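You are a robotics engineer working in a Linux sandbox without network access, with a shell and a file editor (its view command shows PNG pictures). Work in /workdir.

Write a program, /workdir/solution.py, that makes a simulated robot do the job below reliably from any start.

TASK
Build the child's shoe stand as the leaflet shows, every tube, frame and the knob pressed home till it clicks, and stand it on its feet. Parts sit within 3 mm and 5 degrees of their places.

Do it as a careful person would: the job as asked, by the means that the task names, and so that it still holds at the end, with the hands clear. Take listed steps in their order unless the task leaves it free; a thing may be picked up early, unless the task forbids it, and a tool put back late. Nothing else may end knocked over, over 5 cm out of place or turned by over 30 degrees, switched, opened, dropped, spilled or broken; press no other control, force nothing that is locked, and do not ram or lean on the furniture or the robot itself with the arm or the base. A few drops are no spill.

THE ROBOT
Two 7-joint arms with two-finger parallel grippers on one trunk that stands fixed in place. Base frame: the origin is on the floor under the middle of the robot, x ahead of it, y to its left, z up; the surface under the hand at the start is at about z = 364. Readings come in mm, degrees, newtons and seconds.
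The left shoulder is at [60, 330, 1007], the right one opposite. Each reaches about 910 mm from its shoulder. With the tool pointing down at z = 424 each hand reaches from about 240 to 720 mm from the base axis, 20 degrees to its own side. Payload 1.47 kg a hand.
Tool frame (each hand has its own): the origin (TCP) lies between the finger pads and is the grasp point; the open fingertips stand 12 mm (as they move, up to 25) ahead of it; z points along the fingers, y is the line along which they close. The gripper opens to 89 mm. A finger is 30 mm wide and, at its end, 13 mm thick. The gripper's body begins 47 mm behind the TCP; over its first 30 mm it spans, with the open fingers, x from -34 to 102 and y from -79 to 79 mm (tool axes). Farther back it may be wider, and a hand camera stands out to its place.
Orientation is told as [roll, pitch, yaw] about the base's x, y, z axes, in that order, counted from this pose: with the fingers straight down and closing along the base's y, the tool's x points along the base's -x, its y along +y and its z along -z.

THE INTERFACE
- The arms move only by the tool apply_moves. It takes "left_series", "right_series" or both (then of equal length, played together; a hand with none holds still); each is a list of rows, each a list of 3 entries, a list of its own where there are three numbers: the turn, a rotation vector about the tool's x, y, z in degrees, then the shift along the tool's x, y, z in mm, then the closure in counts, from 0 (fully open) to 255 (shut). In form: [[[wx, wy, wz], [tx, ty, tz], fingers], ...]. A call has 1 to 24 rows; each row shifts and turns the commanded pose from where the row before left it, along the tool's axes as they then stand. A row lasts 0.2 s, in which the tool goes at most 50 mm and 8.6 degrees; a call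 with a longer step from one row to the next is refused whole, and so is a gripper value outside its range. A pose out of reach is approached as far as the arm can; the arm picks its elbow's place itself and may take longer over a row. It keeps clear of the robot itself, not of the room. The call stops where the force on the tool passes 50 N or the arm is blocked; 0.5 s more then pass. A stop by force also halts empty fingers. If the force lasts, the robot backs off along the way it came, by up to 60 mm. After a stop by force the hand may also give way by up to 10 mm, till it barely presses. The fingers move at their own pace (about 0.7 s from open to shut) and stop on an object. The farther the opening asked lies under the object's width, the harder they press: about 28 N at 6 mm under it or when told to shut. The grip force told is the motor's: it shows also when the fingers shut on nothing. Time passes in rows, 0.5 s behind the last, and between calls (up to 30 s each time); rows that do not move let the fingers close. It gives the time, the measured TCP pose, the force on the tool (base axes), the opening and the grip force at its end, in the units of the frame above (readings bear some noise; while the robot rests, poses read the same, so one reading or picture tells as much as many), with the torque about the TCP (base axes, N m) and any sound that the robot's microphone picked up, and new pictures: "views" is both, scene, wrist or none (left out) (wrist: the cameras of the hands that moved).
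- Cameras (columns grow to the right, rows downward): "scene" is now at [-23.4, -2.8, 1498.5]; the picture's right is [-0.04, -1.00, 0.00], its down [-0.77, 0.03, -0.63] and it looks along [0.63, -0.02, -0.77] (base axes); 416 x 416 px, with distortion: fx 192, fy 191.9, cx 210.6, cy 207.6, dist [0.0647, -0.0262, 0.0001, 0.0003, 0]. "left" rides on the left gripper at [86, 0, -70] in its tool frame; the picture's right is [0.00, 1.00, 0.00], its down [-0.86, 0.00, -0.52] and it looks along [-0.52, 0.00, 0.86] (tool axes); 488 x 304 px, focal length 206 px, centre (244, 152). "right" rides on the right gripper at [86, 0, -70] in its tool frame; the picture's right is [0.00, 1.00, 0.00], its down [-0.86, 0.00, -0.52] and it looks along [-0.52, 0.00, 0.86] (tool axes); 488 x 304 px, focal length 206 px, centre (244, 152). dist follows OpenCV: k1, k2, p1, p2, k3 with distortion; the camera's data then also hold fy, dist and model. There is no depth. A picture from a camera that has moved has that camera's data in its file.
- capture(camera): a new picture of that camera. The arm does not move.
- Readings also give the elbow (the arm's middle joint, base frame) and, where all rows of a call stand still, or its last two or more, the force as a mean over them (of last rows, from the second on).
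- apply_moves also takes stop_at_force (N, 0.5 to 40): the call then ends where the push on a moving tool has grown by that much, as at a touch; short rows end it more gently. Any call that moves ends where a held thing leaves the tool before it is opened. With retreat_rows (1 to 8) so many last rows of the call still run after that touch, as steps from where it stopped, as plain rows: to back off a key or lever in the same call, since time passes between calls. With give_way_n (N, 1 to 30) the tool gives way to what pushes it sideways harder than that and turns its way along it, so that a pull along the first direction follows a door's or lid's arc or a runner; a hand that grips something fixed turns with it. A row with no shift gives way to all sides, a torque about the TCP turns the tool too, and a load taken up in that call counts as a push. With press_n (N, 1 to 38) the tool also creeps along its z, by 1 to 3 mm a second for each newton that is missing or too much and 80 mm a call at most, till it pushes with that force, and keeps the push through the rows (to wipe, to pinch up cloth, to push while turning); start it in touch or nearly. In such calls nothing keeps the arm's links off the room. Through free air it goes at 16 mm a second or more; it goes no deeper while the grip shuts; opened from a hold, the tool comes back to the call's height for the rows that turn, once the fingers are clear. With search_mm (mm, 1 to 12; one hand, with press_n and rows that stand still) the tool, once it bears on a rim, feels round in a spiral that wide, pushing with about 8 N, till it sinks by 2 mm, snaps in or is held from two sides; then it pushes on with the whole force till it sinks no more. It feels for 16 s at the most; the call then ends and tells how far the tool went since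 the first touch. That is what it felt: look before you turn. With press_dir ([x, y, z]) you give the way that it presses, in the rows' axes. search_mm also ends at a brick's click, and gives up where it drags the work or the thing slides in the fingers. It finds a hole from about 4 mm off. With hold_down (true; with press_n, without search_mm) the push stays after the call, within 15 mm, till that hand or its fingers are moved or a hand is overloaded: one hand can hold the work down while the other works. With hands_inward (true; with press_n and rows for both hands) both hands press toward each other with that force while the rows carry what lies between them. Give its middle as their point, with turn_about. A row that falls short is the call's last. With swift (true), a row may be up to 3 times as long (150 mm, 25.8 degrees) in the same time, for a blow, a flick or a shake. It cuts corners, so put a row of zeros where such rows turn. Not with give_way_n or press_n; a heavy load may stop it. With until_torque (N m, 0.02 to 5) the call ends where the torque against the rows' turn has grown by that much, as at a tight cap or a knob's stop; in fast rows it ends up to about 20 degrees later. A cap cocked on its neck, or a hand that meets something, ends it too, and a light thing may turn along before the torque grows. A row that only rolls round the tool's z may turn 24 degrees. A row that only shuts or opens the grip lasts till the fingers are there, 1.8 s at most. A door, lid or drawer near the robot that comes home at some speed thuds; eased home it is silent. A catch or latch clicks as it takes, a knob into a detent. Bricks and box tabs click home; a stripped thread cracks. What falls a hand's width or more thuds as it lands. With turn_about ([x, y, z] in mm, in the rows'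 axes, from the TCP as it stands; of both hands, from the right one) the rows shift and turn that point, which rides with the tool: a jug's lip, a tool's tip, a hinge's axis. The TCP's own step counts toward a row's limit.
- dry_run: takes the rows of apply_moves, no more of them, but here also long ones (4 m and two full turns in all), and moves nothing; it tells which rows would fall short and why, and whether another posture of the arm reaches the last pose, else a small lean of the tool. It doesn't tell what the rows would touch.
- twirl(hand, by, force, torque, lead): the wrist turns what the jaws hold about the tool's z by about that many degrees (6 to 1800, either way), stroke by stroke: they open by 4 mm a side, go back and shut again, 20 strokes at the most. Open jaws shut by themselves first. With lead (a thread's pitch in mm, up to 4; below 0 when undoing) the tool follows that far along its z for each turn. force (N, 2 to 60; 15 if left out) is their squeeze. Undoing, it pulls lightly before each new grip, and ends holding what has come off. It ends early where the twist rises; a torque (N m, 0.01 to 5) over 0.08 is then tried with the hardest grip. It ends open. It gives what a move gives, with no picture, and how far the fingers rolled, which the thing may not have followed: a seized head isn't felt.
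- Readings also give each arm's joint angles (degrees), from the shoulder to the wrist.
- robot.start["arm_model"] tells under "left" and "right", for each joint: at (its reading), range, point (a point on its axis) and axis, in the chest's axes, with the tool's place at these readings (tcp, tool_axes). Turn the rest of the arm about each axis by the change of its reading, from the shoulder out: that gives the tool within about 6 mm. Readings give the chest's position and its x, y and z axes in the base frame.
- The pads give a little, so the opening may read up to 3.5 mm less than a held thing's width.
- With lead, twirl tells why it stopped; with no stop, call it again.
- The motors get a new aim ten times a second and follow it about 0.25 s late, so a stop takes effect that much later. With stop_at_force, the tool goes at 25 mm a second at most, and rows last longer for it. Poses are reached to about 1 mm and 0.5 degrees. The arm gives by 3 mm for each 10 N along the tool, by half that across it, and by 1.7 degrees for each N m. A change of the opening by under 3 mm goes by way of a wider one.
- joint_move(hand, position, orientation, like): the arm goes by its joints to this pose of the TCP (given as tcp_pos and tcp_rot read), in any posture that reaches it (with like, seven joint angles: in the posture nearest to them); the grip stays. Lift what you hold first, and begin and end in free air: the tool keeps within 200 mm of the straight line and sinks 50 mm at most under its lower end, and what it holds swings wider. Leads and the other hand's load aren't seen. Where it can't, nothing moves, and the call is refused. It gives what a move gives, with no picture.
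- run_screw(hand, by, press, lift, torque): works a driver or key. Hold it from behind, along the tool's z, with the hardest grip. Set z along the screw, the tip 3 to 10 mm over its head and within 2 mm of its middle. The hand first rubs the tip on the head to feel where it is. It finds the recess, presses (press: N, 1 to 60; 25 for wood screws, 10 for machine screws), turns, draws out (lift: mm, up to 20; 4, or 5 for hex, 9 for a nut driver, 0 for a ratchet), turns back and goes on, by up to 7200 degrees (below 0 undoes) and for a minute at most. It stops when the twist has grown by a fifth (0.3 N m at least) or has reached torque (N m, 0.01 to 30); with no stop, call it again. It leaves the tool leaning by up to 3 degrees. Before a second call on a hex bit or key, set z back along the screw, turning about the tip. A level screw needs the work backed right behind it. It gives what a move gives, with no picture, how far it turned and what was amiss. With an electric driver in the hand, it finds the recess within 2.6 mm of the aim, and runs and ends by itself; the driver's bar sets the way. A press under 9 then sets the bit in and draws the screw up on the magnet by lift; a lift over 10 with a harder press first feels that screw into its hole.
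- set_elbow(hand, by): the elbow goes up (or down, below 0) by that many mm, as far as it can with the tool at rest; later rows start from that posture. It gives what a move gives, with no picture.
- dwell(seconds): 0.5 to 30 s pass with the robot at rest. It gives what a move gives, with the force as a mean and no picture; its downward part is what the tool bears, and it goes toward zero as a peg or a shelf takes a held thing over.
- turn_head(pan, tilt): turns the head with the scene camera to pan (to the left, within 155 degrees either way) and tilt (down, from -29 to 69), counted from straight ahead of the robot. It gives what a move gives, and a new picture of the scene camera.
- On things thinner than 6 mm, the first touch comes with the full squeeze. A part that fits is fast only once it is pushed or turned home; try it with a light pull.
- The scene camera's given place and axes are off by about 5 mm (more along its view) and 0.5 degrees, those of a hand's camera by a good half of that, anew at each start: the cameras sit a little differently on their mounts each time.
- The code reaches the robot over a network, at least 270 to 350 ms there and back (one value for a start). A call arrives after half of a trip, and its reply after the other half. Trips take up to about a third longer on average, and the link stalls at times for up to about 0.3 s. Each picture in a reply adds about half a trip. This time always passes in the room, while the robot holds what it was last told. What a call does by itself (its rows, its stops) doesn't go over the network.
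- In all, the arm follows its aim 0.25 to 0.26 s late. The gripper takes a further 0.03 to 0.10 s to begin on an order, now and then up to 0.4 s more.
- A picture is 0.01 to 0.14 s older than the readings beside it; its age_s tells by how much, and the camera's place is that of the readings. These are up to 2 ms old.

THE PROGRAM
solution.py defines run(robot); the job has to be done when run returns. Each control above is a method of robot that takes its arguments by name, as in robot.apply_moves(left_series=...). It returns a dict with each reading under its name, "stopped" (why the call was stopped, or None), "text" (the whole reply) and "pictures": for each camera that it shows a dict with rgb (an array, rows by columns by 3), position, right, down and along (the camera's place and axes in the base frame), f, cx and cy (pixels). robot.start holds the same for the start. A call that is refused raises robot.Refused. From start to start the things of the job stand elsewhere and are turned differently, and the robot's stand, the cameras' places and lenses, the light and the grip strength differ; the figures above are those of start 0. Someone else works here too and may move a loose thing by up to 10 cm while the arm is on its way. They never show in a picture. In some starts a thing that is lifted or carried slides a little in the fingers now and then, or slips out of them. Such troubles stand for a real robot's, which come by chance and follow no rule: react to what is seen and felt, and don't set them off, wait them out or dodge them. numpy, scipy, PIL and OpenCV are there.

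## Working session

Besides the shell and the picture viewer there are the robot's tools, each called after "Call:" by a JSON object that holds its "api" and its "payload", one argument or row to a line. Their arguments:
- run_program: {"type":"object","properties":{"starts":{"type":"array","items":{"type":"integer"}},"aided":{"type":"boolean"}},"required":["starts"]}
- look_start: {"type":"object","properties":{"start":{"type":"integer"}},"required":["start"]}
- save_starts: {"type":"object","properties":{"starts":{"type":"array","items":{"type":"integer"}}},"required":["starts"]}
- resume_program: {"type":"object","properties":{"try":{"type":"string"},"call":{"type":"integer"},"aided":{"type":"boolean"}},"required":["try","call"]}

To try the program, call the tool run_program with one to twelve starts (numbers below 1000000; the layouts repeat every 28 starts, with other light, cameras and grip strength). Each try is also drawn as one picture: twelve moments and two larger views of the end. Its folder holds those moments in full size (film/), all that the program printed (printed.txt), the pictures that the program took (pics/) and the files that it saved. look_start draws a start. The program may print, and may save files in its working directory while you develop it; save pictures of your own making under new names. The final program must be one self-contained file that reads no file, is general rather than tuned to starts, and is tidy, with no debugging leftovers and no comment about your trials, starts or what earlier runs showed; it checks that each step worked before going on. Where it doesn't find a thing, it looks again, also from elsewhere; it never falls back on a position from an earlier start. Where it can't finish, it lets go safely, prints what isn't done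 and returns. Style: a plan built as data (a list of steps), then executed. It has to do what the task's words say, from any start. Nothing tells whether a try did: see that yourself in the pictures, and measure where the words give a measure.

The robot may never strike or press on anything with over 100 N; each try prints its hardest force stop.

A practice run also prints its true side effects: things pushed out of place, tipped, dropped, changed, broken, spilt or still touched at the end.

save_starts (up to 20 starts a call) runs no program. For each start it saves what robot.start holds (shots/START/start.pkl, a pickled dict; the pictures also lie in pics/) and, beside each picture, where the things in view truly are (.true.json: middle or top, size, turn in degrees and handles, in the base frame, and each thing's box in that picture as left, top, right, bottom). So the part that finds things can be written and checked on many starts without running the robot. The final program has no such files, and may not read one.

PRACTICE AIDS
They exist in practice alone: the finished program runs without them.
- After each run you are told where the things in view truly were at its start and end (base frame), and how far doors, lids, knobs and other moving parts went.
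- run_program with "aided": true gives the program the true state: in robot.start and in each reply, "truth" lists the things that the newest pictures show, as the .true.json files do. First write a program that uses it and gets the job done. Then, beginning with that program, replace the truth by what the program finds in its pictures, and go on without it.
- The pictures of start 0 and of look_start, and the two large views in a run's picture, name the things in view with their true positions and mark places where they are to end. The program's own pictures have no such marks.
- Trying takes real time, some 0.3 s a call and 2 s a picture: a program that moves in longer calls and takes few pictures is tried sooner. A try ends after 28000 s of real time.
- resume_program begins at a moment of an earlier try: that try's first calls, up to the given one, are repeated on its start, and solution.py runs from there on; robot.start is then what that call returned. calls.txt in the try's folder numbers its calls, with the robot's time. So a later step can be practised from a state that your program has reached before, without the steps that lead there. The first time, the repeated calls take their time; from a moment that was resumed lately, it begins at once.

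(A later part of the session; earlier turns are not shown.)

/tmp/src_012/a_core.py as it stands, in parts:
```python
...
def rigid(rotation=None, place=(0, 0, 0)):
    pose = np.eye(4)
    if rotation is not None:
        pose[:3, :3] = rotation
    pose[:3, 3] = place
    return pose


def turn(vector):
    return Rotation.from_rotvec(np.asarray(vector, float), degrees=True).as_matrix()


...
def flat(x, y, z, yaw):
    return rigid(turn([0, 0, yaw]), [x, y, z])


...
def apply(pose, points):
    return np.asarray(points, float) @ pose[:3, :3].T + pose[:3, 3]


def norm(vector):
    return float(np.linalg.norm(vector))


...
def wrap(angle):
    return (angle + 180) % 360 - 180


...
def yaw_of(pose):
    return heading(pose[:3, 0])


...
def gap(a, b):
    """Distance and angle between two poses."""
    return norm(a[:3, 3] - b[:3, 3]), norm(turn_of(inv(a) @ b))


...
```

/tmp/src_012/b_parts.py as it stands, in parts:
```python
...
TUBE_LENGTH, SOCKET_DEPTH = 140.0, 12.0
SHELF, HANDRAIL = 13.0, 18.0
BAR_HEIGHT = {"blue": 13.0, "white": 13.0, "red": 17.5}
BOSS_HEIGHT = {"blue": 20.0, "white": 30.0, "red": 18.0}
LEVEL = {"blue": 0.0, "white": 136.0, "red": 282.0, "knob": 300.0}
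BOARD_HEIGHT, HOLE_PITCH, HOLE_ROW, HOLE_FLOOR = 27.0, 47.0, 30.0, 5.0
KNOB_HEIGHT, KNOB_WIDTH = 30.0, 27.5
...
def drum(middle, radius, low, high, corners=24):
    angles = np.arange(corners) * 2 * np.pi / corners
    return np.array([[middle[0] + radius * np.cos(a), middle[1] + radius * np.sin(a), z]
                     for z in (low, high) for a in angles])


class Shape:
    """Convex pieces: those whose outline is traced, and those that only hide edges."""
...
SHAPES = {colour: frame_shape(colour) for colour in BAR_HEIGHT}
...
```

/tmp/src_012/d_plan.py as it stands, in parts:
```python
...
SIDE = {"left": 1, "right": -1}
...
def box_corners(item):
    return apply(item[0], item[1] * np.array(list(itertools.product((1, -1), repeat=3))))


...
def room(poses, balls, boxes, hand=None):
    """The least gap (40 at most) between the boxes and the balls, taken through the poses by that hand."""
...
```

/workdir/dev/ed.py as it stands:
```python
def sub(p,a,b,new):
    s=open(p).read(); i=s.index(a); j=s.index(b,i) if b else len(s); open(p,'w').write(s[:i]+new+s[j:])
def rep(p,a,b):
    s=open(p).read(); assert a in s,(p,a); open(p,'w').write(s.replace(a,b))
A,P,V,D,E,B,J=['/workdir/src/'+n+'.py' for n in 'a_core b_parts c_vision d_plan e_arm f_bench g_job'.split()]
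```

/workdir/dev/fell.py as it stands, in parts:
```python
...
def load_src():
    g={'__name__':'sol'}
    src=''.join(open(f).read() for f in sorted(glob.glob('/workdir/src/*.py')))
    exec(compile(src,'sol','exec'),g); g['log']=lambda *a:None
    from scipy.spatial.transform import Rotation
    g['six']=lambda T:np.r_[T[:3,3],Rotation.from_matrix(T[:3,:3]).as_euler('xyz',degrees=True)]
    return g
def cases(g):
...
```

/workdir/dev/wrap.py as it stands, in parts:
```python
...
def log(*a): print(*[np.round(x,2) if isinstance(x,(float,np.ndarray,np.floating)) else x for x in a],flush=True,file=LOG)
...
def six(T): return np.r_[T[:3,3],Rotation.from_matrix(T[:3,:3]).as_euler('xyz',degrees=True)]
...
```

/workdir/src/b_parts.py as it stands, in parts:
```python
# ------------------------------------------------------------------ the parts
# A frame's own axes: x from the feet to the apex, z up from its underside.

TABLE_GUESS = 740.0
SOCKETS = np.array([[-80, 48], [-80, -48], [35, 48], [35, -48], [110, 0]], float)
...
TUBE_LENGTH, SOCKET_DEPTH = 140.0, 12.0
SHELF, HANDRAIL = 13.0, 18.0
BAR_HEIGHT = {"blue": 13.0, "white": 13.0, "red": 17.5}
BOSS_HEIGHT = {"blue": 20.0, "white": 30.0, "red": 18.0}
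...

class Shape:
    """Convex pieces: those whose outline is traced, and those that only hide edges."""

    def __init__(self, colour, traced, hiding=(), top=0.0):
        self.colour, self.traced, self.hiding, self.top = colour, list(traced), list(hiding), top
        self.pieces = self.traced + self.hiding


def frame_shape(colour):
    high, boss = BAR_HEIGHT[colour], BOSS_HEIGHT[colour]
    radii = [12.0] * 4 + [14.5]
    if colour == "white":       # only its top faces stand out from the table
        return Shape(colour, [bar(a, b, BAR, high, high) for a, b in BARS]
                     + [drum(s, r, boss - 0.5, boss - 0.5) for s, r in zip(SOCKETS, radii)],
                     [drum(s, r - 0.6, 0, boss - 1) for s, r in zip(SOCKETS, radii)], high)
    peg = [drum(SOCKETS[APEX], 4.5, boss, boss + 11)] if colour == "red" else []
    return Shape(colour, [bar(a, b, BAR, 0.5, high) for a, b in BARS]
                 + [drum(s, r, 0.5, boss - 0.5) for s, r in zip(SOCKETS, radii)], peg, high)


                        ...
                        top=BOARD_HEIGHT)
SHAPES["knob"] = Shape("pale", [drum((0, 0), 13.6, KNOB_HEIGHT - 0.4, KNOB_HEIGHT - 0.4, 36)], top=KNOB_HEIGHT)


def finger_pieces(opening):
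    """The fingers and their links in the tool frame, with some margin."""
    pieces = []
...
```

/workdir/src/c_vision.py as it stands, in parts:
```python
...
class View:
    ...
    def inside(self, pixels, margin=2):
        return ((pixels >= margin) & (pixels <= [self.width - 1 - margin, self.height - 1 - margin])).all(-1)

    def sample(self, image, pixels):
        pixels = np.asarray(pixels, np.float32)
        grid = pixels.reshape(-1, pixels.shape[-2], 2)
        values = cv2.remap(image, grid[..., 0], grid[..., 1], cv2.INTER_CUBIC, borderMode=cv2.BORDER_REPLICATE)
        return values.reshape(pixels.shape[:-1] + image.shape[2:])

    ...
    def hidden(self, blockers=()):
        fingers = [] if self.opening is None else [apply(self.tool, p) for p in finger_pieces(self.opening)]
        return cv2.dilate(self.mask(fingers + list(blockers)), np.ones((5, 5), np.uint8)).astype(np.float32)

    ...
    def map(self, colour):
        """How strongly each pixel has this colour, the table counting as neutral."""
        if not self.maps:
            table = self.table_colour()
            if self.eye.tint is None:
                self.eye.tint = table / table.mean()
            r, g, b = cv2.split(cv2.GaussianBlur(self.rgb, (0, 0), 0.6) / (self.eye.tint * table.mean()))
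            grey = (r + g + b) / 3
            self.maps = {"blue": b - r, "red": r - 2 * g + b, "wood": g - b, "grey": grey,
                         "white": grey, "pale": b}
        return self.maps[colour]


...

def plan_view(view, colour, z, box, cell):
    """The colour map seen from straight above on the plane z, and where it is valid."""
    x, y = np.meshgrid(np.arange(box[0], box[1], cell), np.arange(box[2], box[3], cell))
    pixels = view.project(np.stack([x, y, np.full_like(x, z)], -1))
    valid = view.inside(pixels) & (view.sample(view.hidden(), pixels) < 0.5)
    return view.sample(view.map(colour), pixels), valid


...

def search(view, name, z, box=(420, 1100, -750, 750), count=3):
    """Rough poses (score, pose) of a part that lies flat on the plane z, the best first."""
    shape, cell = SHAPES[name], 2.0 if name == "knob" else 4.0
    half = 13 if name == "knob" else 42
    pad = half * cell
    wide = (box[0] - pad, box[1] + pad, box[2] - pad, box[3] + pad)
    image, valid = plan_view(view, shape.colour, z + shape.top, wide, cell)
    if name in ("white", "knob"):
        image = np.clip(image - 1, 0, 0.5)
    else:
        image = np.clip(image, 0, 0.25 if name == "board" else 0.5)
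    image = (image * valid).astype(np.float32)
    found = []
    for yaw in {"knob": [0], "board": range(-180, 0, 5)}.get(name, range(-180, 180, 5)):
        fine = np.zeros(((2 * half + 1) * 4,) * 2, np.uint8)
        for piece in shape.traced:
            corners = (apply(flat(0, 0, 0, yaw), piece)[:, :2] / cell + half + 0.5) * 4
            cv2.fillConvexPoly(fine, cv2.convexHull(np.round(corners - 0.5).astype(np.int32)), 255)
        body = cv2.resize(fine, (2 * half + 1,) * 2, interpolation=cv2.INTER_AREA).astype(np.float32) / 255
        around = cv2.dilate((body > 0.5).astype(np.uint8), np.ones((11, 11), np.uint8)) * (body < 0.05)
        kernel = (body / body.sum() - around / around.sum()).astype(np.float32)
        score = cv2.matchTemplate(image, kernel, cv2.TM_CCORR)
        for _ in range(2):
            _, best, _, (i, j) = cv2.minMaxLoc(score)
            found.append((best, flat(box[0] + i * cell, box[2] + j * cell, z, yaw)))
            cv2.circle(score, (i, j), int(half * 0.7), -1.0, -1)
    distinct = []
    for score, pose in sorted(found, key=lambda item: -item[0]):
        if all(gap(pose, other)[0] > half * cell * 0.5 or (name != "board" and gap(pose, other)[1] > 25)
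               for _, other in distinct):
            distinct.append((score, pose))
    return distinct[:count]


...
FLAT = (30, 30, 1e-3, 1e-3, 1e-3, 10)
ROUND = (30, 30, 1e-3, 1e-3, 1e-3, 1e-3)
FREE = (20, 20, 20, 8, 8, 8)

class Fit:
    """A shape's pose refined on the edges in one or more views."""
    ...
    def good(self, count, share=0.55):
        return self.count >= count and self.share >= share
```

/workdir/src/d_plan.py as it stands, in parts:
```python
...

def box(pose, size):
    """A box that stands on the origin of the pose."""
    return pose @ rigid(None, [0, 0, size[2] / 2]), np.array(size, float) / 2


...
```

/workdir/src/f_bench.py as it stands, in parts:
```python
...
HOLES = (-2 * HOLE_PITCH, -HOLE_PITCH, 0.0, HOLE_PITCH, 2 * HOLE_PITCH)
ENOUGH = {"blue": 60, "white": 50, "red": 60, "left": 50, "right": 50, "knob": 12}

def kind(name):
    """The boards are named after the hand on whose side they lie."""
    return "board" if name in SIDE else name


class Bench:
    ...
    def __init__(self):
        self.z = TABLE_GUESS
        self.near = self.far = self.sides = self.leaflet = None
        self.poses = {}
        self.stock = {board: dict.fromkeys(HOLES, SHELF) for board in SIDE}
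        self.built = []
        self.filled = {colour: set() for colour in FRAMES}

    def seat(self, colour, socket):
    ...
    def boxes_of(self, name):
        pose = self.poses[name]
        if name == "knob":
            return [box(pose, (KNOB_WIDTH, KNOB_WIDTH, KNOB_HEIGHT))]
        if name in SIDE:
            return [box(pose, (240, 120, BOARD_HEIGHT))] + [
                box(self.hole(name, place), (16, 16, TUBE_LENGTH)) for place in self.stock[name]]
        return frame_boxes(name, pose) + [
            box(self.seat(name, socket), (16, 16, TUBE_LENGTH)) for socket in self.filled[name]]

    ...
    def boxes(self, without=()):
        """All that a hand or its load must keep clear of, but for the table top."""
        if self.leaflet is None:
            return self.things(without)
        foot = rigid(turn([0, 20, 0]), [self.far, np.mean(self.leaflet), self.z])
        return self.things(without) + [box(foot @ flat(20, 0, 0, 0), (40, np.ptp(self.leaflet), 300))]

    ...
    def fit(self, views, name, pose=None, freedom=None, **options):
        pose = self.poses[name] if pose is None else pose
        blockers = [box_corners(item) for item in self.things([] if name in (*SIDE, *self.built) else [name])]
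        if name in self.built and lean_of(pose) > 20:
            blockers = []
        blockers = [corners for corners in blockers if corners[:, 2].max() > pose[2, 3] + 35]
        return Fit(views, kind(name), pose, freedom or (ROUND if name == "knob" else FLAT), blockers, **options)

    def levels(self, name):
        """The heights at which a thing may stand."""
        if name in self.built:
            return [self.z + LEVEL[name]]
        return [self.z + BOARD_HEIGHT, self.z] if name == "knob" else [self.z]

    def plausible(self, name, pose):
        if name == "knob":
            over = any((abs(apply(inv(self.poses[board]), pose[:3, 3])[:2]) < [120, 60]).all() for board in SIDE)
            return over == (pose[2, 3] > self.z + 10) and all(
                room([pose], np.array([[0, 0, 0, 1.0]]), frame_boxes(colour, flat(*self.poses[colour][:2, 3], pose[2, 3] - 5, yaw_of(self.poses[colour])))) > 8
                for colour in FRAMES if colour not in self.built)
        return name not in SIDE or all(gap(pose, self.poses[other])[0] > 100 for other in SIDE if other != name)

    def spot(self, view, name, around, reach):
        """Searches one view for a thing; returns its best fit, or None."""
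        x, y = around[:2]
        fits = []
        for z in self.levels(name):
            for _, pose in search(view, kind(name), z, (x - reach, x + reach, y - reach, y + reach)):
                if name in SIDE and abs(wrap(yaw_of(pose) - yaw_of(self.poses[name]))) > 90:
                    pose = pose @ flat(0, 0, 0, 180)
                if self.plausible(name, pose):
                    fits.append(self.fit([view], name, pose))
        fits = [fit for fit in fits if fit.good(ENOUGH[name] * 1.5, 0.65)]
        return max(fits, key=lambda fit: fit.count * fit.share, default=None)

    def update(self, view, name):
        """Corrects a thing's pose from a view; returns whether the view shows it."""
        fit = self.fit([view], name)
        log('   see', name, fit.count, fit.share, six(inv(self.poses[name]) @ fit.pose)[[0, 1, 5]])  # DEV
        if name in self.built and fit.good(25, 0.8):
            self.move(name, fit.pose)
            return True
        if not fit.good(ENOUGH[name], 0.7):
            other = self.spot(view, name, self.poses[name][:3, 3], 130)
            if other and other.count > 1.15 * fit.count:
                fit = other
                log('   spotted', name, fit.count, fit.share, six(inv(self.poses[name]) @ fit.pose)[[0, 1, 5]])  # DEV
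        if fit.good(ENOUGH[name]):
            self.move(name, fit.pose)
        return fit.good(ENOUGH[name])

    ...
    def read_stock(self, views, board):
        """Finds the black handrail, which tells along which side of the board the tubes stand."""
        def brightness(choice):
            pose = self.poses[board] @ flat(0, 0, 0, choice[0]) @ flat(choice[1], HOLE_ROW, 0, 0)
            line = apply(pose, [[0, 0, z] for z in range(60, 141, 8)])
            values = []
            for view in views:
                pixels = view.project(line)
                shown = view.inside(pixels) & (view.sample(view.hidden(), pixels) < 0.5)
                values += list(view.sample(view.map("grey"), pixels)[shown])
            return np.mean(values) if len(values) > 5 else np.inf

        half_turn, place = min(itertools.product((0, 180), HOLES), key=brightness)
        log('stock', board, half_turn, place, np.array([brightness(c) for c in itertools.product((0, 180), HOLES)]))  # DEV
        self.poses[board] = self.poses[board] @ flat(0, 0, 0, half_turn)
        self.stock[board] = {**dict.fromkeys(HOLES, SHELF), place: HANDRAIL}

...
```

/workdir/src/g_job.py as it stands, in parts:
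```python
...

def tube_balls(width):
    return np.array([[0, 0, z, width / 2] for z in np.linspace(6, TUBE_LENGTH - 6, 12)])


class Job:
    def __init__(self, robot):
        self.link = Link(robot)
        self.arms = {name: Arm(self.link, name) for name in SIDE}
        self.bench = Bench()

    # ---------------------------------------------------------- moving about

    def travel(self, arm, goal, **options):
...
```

View /tmp/a.png

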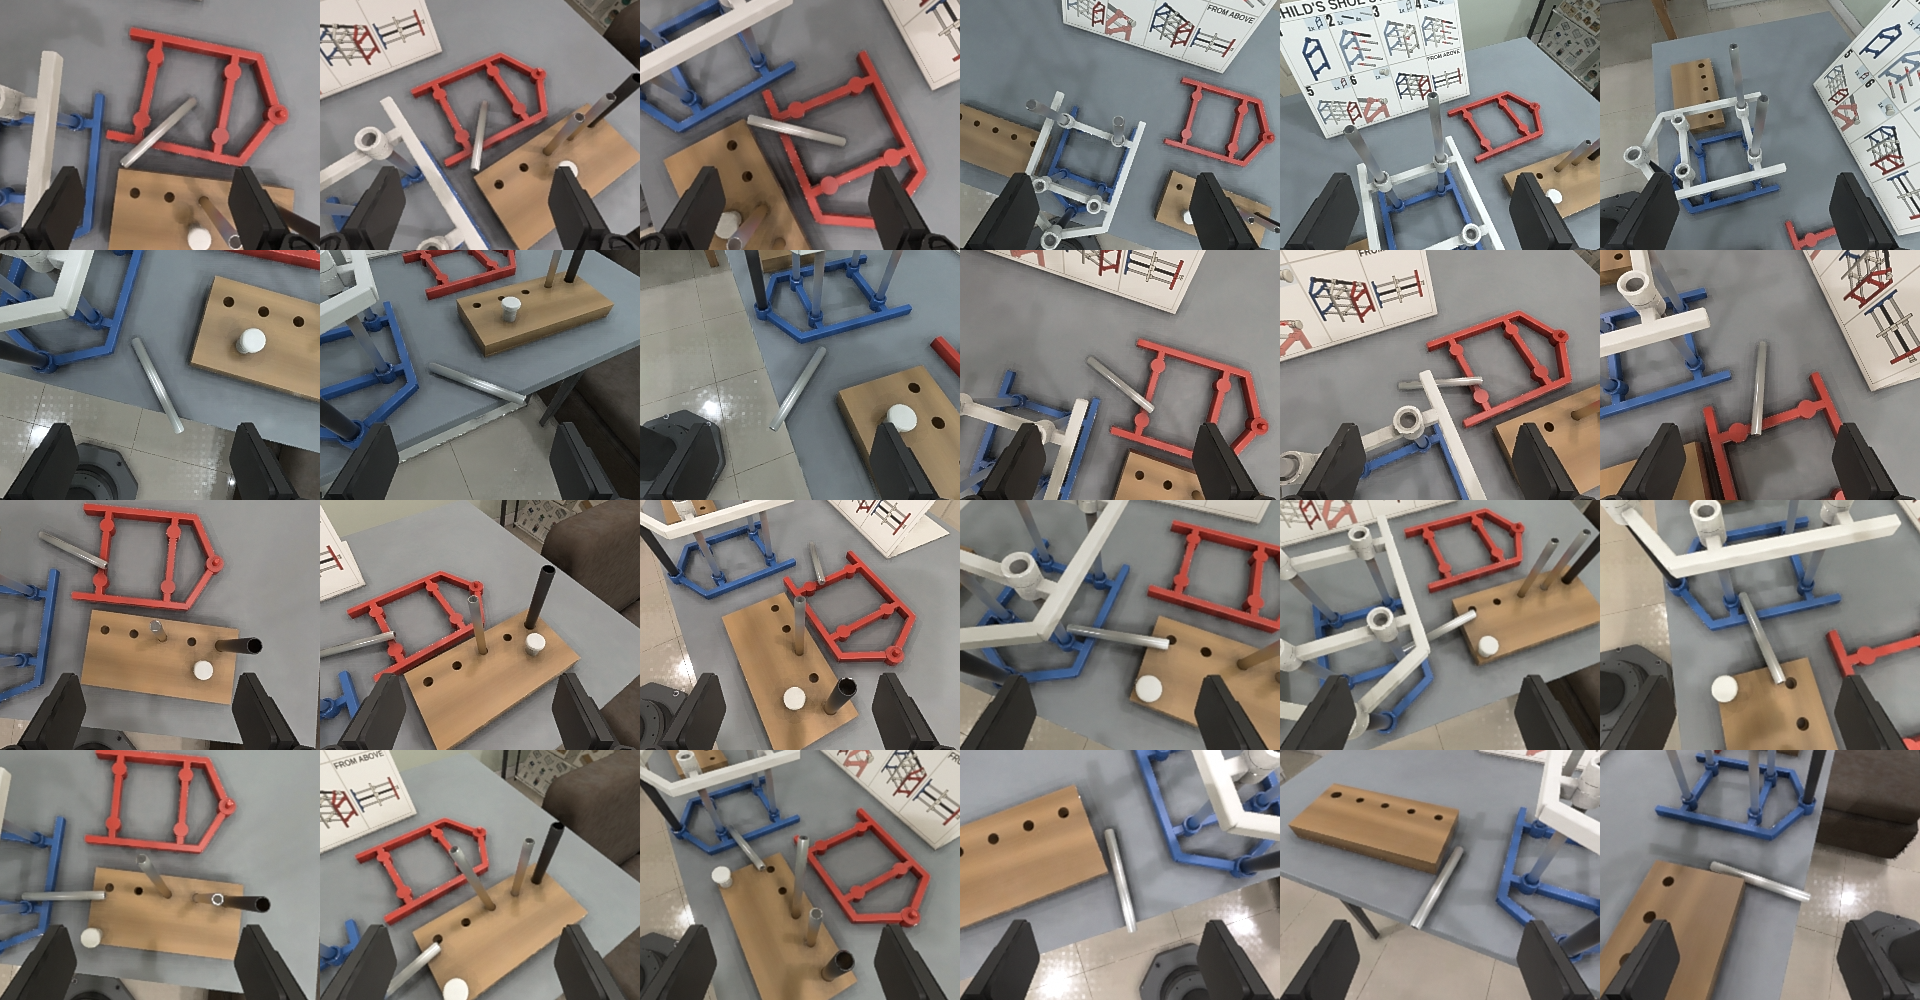

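```bash
cd /workdir/dev && python - <<'E'
from ed import *
# ---- parts
rep(P,'SHELF, HANDRAIL = 13.0, 18.0\n','TUBE_WIDTH = {"shelf": 13.0, "handrail": 18.0}\n')
sub(P,'class Shape:','def frame_shape','''class Shape:
    """Convex pieces: those whose outline is traced, and those that only hide edges."""

    def __init__(self, colour, traced, hiding=(), top=0.0, lying=np.eye(4)):
        self.colour, self.traced, self.hiding, self.top = colour, list(traced), list(hiding), top
        self.pieces = self.traced + self.hiding
        self.lying = lying      # its own axes as it lies on the origin


''')
rep(P,'''top=KNOB_HEIGHT)
''','''top=KNOB_HEIGHT)
SHAPES.update({name: Shape(colour, [drum((0, 0), TUBE_WIDTH[name] * share, 0, TUBE_LENGTH, 16)], top=TUBE_WIDTH[name] / 2,
                           lying=rigid(turn([0, 90, 0]), [-TUBE_LENGTH / 2, 0, TUBE_WIDTH[name] / 2]))
               for name, colour, share in (("shelf", "bright", 0.42), ("handrail", "dark", 0.5))})
''')
rep(P,"# A frame's own axes: x from the feet to the apex, z up from its underside.\n","# A frame's own axes: x from the feet to the apex, z up from its underside.\n# A tube's own axes: z along it from its lower end.\n")
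# ---- vision
rep(V,'''"white": grey, "pale": b}''','''"white": grey, "pale": b, "bright": np.minimum(r, np.minimum(g, b)),
                         "dark": 1 - np.maximum(r, np.maximum(g, b))}''')
rep(V,'def plan_view(view, colour, z, box, cell):','def plan_view(view, colour, z, box, cell, blockers):')
rep(V,'valid = view.inside(pixels) & (view.sample(view.hidden(), pixels) < 0.5)','valid = view.inside(pixels) & (view.sample(view.hidden(blockers), pixels) < 0.5)')
rep(V,'count=3):','count=3, blockers=()):')
rep(V,'wide, cell)','wide, cell, blockers)')
rep(V,'if name in ("white", "knob"):','if name in ("white", "knob", "shelf"):')
rep(V,'''    for yaw in {"knob": [0], "board": range(-180, 0, 5)}.get(name, range(-180, 180, 5)):''','''    for yaw in [0] if name == "knob" else range(-180, 180 if name in BAR_HEIGHT else 0, 5):''')
rep(V,'apply(flat(0, 0, 0, yaw), piece)','apply(flat(0, 0, 0, yaw) @ shape.lying, piece)')
rep(V,'(name != "board" and gap(pose, other)[1] > 25)','(name in BAR_HEIGHT and gap(pose, other)[1] > 25)')
rep(V,'    return distinct[:count]','    return [(score, pose @ shape.lying) for score, pose in distinct[:count]]')
# ---- bench
rep(B,'dict.fromkeys(HOLES, SHELF)','dict.fromkeys(HOLES, "shelf")')
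rep(B,'place: HANDRAIL}','place: "handrail"}')
rep(B,'"knob": 12}','"knob": 12, "shelf": 40, "handrail": 40}')
rep(B,'''        self.built = []
''','''        self.built = []
        self.fallen = {}        # where things were when they left the fingers
''')
rep(B,'''        if name in SIDE:
            return [box(pose, (240''','''        if name in TUBE_WIDTH:
            return [box(pose, (TUBE_WIDTH[name], TUBE_WIDTH[name], TUBE_LENGTH))]
        if name in SIDE:
            return [box(pose, (240''')
rep(B,'''corners[:, 2].max() > pose[2, 3] + 35]
        return Fit(views, kind(name), pose, freedom or (ROUND if name == "knob" else FLAT), blockers, **options)''','''corners[:, 2].max() > pose[2, 3] + 35]
        freedom = freedom or (ROUND if name == "knob" else LYING if name in TUBE_WIDTH else FLAT)
        return Fit(views, kind(name), pose, freedom, blockers, **options)''')
rep(V,'FREE = (','LYING = (1e-3, 30, 30, 10, 1e-3, 1e-3)\nFREE = (')
sub(B,'    def levels(self','    def plausible','''    def levels(self, name):
        """The heights at which a thing may rest."""
        if name in self.built:
            return [self.z + LEVEL[name]]
        if name == "knob":
            return [self.z + BOARD_HEIGHT, self.z]
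        if name not in self.fallen:
            return [self.z]
        if name in TUBE_WIDTH:
            tops = [LEVEL[colour] + BOSS_HEIGHT[colour] - 5 for colour in self.built[1:]]
        else:
            tops = [LEVEL[name] + 8] * bool(self.built)
        return [self.z + height for height in (5, BOARD_HEIGHT, *tops)]

    def guesses(self, view, name, around=None, reach=0):
        """Rough poses of a thing in a view, near a place or anywhere on the table, the best first."""
        box = (self.near - 10, self.far + 80, *self.sides) if around is None else (
            around[0] - reach, around[0] + reach, around[1] - reach, around[1] + reach)
        blockers = []
        if name in TUBE_WIDTH:
            alike = [item for other in ("white", "knob") if other in self.poses for item in self.boxes_of(other)]
            tall = [item for item in self.boxes([name]) if item[1][2] > 50]
            floor = box_on(flat(self.near - 200, np.mean(self.sides), self.z, 0), (400, 1400, 0))
            blockers = [box_corners(item) for item in (*alike, *tall, floor)]
        poses = []
        for _, pose in sorted((found for z in self.levels(name) for found in search(view, kind(name), z, box, 3, blockers)),
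                              key=lambda found: -found[0]):
            if name in SIDE and abs(wrap(yaw_of(pose) - yaw_of(self.poses[name]))) > 90:
                pose = pose @ flat(0, 0, 0, 180)
            if self.plausible(name, pose):
                poses.append(pose)
        return poses

'''.replace('box = (self.near','area = (self.near').replace('z, box, 3','z, area, 3').replace('box_on','box'))
sub(B,'    def spot(self','    def update','''    def spot(self, view, name, around, reach):
        """Searches one view for a thing that rests level; returns its best fit, or None."""
        fits = [self.fit([view], name, pose) for pose in self.guesses(view, name, around, reach)]
        fits = [fit for fit in fits if fit.good(ENOUGH[name] * 1.5, 0.65)]
        return max(fits, key=lambda fit: fit.count * fit.share, default=None)

    def spot_slanted(self, views, name, around):
        """Searches several views for a thing that may lie at a slant; returns its best fit, or None."""
        fits = [self.fit(views, name, pose, FREE, spans=(12, 9, 7, 5, 3, 2))
                for view in views[:2] for pose in self.guesses(view, name, around, 130)[:4]]
        for fit in fits: log('     slanted', fit.count, fit.share, six(fit.pose))  # DEV
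        fits = [fit for fit in fits if fit.good(ENOUGH[name] * 3, 0.5) and (
            name not in TUBE_WIDTH or room([fit.pose], tube_balls(name), self.boxes([name])) > -6)]
        return max(fits, key=lambda fit: fit.count * fit.share, default=None)

''')
rep(D,'def box(pose, size):','''def tube_balls(name):
    return np.array([[0, 0, z, TUBE_WIDTH[name] / 2] for z in np.linspace(6, TUBE_LENGTH - 6, 12)])


def box(pose, size):''')
sub(J,'def tube_balls(width)','class Job','')
E
cat > t7.py <<'E'
import sys,time; sys.path.insert(0,'/workdir/dev')
from fell import *
g=load_src(); six=g['six']; np.set_printoptions(suppress=True,precision=1,linewidth=200)
if 'v' in sys.argv: g['log']=print
for r,n0,name,t,b,views in cases(g):
    if name not in sys.argv[1:] or (name=='tube' and t[3]<50): continue
    if name=='tube': name='shelf' if 'shelf' in t[0] else 'handrail'
    b.poses={k:v for k,v in b.poses.items() if v[2,3]>0}; b.fallen={name:None}
    t0=time.time()
    mid=lambda p:g['apply'](p,[0,0,70]) if name in g['TUBE_WIDTH'] else g['apply'](p,[0,0,15])
    gs=b.guesses(views[0],name); rank=[round(np.linalg.norm(mid(p)[:2]-t[1][:2])) for p in gs]
    f=b.spot_slanted(views[1:],name,np.array(t[1])+[15,-10,0])
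    print(r,name,t[1:],'overview',rank,'fit',f and (f.count,round(f.share,2),mid(f.pose)-t[1],round(g['lean_of'](f.pose),1),round(g['heading'](f.pose[:3,2 if name in g['TUBE_WIDTH'] else 0]),1)),round(time.time()-t0,1))
E
cd .. && python dev/t7.py tube white red
```

```text
400 shelf ([750.0, -185.0, 761.0], 63.0, 102) overview [255, 301, 366, 377, 349, 356, 225, 232, 323] fit (188, 0.75, array([ 0.5, -1.6,  5.3]), 106.5, -34.4) 2.9
401 shelf ([546.0, -206.0, 746.0], 131.0, 90) overview [402, 337, 357, 280, 26, 422, 18, 466, 196] fit (234, 0.83, array([ 1.4, -0.2,  1.1]), 90.0, -139.3) 2.7
402 shelf ([807.0, -102.0, 757.0], 20.0, 99) overview [227, 460, 466, 450, 478, 322, 403, 313, 322] fit (194, 0.85, array([ 1.6,  1.2, -0.3]), 80.7, -112.0) 3.5
403 shelf ([638.0, -109.0, 766.0], 177.0, 99) overview [40, 21, 420, 55, 314, 405, 358, 372, 680] fit (156, 0.69, array([1.1, 1. , 3.4]), 79.8, -83.1) 2.4
404 shelf ([571.0, 161.0, 746.0], -94.0, 90) overview [33, 18, 454, 519, 68, 692, 390, 675, 382] fit (213, 0.76, array([ 0.8, -1.3, -0.2]), 90.5, -5.0) 2.9
407 white ([825.0, 297.0, 755.0], -108.0, 0) overview [4, 22, 42, 30, 278, 4, 32, 142, 273] fit (1253, 0.97, array([-1.2,  0.9, -0.3]), 0.3, -107.8) 11.0
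407 red ([826.0, -217.0, 755.0], -82.0, 0) overview [8, 23, 52, 62, 11, 25, 284, 287, 268] fit (1184, 0.88, array([0.2, 1.2, 1.1]), 0.8, -81.3) 12.0
413 white ([807.0, 243.0, 755.0], -89.0, 0) overview [5, 19, 43, 39, 5, 415, 304, 93, 159] fit (1267, 0.96, array([ 0.5, -0.9, -0.5]), 0.3, -89.2) 12.2
413 red ([720.0, -204.0, 776.0], -126.0, 8) overview [6, 6, 45, 42, 15, 27, 228, 214, 214] fit (1024, 0.9, array([ 0.6, -1.6,  1.5]), 8.9, -125.9) 11.6
414 white ([752.0, 269.0, 773.0], 126.0, 7) overview [6, 4, 49, 45, 64, 111, 20, 33, 342] fit (1120, 0.91, array([ 0.9, -0.6,  0.2]), 7.1, 125.9) 11.1
414 red ([634.0, -174.0, 779.0], 175.0, 12) overview [4, 6, 40, 53, 6, 4, 39, 156, 57] fit (1044, 0.95, array([ 0.3, -1.7,  1.3]), 11.9, 175.2) 12.8
416 white ([680.0, 107.0, 769.0], 163.0, 0) overview [7, 2, 52, 41, 29, 21, 360, 70, 46] fit (922, 0.84, array([ 0.5,  0.2, -0.4]), 0.1, 163.2) 11.2
416 red ([678.0, -124.0, 779.0], 167.0, 9) overview [6, 4, 49, 37, 6, 8, 68, 176, 146] fit (1171, 0.95, array([ 0.3, -0.9,  0.3]), 9.1, 167.1) 12.8
419 white ([847.0, 167.0, 755.0], -89.0, 0) overview [3, 17, 41, 41, 163, 231, 314, 153, 24] fit (1282, 0.97, array([ 0.7, -0.3, -0.6]), 0.2, -89.5) 10.9
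419 red ([842.0, -295.0, 755.0], -89.0, 0) overview [4, 23, 47, 55, 19, 44, 260, 305, 292] fit (1274, 0.89, array([ 0.9, -1.6,  0.4]), 0.5, -88.9) 11.9
```

```bash
cd /workdir && ls && wc -l src/*.py && cat src/a_core.py src/b_parts.py
```

```text
__pycache__
bak
dev
log.txt
pics
runs
shots
solution.py
src
start0
  117 src/a_core.py
   76 src/b_parts.py
  256 src/c_vision.py
  221 src/d_plan.py
  142 src/e_arm.py
  228 src/f_bench.py
  574 src/g_job.py
 1614 total
"""Builds the child's shoe stand and stands it on its feet.

The stand is built lying down, apex toward the robot, between the two parts boards:
blue frame, five tubes, white frame, five tubes, red frame, knob. It is then raised
by its handrail. Lengths are in mm, angles in degrees, poses are 4 x 4 matrices.
"""
import contextlib
import itertools

import cv2
import numpy as np
from scipy.spatial.transform import Rotation


class Trouble(Exception):
    """A step did not work."""


# ------------------------------------------------------------------ geometry

def rigid(rotation=None, place=(0, 0, 0)):
    pose = np.eye(4)
    if rotation is not None:
        pose[:3, :3] = rotation
    pose[:3, 3] = place
    return pose


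def turn(vector):
    return Rotation.from_rotvec(np.asarray(vector, float), degrees=True).as_matrix()


def turn_of(rotation):
    return Rotation.from_matrix(rotation[:3, :3]).as_rotvec(degrees=True)


def flat(x, y, z, yaw):
    return rigid(turn([0, 0, yaw]), [x, y, z])


def shifted(pose, x=0.0, y=0.0, z=0.0):
    return rigid(None, [x, y, z]) @ pose


def inv(pose):
    return rigid(pose[:3, :3].T, -pose[:3, :3].T @ pose[:3, 3])


def apply(pose, points):
    return np.asarray(points, float) @ pose[:3, :3].T + pose[:3, 3]


def norm(vector):
    return float(np.linalg.norm(vector))


def unit(vectors):
    return vectors / np.maximum(np.linalg.norm(vectors, axis=-1, keepdims=True), 1e-9)


def across(vectors, axes):
    """The parts of the vectors that are square to the axes."""
    return vectors - (vectors * axes).sum(-1, keepdims=True) * axes


def wrap(angle):
    return (angle + 180) % 360 - 180


def heading(vector):
    return float(np.degrees(np.arctan2(vector[1], vector[0])))


def yaw_of(pose):
    return heading(pose[:3, 0])


def lean_of(pose):
    return float(np.degrees(np.arccos(np.clip(pose[2, 2], -1, 1))))


def gap(a, b):
    """Distance and angle between two poses."""
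    return norm(a[:3, 3] - b[:3, 3]), norm(turn_of(inv(a) @ b))


def blend(a, b, share):
    return rigid(a[:3, :3] @ turn(share * turn_of(inv(a) @ b)),
                 a[:3, 3] + share * (b[:3, 3] - a[:3, 3]))


def between(poses, step, angle):
    """The way through the poses in short steps, without the first pose."""
    way = []
    for a, b in zip(poses, poses[1:]):
        distance, turned = gap(a, b)
        count = max(1, int(np.ceil(max(distance / step, turned / angle))))
        way += [blend(a, b, (i + 1) / count) for i in range(count)]
    return way


def tool_at(place, azimuth, tilt):
    """Fingers tilted from straight down toward the azimuth, the camera on top."""
    a, t = np.radians([azimuth, tilt])
    x = np.array([np.cos(t) * np.cos(a), np.cos(t) * np.sin(a), np.sin(t)])
    z = np.array([np.sin(t) * np.cos(a), np.sin(t) * np.sin(a), -np.cos(t)])
    return rigid(np.array([x, np.cross(z, x), z]).T, place)


TOOL_ZERO = np.diag([-1.0, 1.0, -1.0])
MOUNT = rigid(np.array([[0, 1, 0], [-0.855, 0, -0.5186], [-0.5186, 0, 0.855]]).T, [86, 0, -70])


def tool_looking(target, distance, azimuth, tilt):
    """The tool pose whose camera has the target in the middle of its picture."""
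    tool = tool_at([0, 0, 0], azimuth, tilt)
    return shifted(tool, *(np.asarray(target, float) - apply(tool @ MOUNT, [0, 0, distance])))


# ------------------------------------------------------------------ the parts
# A frame's own axes: x from the feet to the apex, z up from its underside.
# A tube's own axes: z along it from its lower end.

TABLE_GUESS = 740.0
SOCKETS = np.array([[-80, 48], [-80, -48], [35, 48], [35, -48], [110, 0]], float)
APEX = 4
FOOT, KNEE, RAIL, BAR = -125.0, 70.0, 78.0, 11.6
TUBE_LENGTH, SOCKET_DEPTH = 140.0, 12.0
TUBE_WIDTH = {"shelf": 13.0, "handrail": 18.0}
BAR_HEIGHT = {"blue": 13.0, "white": 13.0, "red": 17.5}
BOSS_HEIGHT = {"blue": 20.0, "white": 30.0, "red": 18.0}
LEVEL = {"blue": 0.0, "white": 136.0, "red": 282.0, "knob": 300.0}
BOARD_HEIGHT, HOLE_PITCH, HOLE_ROW, HOLE_FLOOR = 27.0, 47.0, 30.0, 5.0
KNOB_HEIGHT, KNOB_WIDTH = 30.0, 27.5
STAND_LENGTH = 300.0
BARS = [((FOOT, s * RAIL), (KNEE + 2, s * RAIL)) for s in (1, -1)] \
    + [((KNEE, s * RAIL), (110, 0)) for s in (1, -1)] \
    + [((u, -RAIL), (u, RAIL)) for u in (-80, 35)]


def bar(a, b, width, low, high):
    a, b = np.array(a, float), np.array(b, float)
    side = np.array([a[1] - b[1], b[0] - a[0]]) * width / 2 / norm(b - a)
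    return np.array([[*q, z] for z in (low, high) for q in (a + side, b + side, b - side, a - side)])


def drum(middle, radius, low, high, corners=24):
    angles = np.arange(corners) * 2 * np.pi / corners
    return np.array([[middle[0] + radius * np.cos(a), middle[1] + radius * np.sin(a), z]
                     for z in (low, high) for a in angles])


class Shape:
    """Convex pieces: those whose outline is traced, and those that only hide edges."""

    def __init__(self, colour, traced, hiding=(), top=0.0, lying=np.eye(4)):
        self.colour, self.traced, self.hiding, self.top = colour, list(traced), list(hiding), top
        self.pieces = self.traced + self.hiding
        self.lying = lying      # its own axes as it lies on the origin


def frame_shape(colour):
    high, boss = BAR_HEIGHT[colour], BOSS_HEIGHT[colour]
    radii = [12.0] * 4 + [14.5]
    if colour == "white":       # only its top faces stand out from the table
        return Shape(colour, [bar(a, b, BAR, high, high) for a, b in BARS]
                     + [drum(s, r, boss - 0.5, boss - 0.5) for s, r in zip(SOCKETS, radii)],
                     [drum(s, r - 0.6, 0, boss - 1) for s, r in zip(SOCKETS, radii)], high)
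    peg = [drum(SOCKETS[APEX], 4.5, boss, boss + 11)] if colour == "red" else []
    return Shape(colour, [bar(a, b, BAR, 0.5, high) for a, b in BARS]
                 + [drum(s, r, 0.5, boss - 0.5) for s, r in zip(SOCKETS, radii)], peg, high)


SHAPES = {colour: frame_shape(colour) for colour in BAR_HEIGHT}
SHAPES["board"] = Shape("wood", [bar((-119.8, 0), (119.8, 0), 119.6, 0.5, BOARD_HEIGHT - 0.5)],
                        top=BOARD_HEIGHT)
SHAPES["knob"] = Shape("pale", [drum((0, 0), 13.6, KNOB_HEIGHT - 0.4, KNOB_HEIGHT - 0.4, 36)], top=KNOB_HEIGHT)
SHAPES.update({name: Shape(colour, [drum((0, 0), TUBE_WIDTH[name] * share, 0, TUBE_LENGTH, 16)], top=TUBE_WIDTH[name] / 2,
                           lying=rigid(turn([0, 90, 0]), [-TUBE_LENGTH / 2, 0, TUBE_WIDTH[name] / 2]))
               for name, colour, share in (("shelf", "bright", 0.42), ("handrail", "dark", 0.5))})


def finger_pieces(opening):
    """The fingers and their links in the tool frame, with some margin."""
    pieces = []
    for side in (1, -1):
        inner = max(opening / 2 - 2, 0)
        tip = 26 - 11 * (opening / 89) ** 2
        for boxes in ([(17, inner, inner + 13, tip), (18, inner, inner + 22, -20)],
                      [(20, inner, inner + 27, -17), (22, inner * 0.6, inner * 0.6 + 62, -52)]):
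            pieces.append(np.array([[x, side * y, z] for half, near, far, z in boxes
                                    for x in (half, -half) for y in (near, far)]))
    return pieces
```

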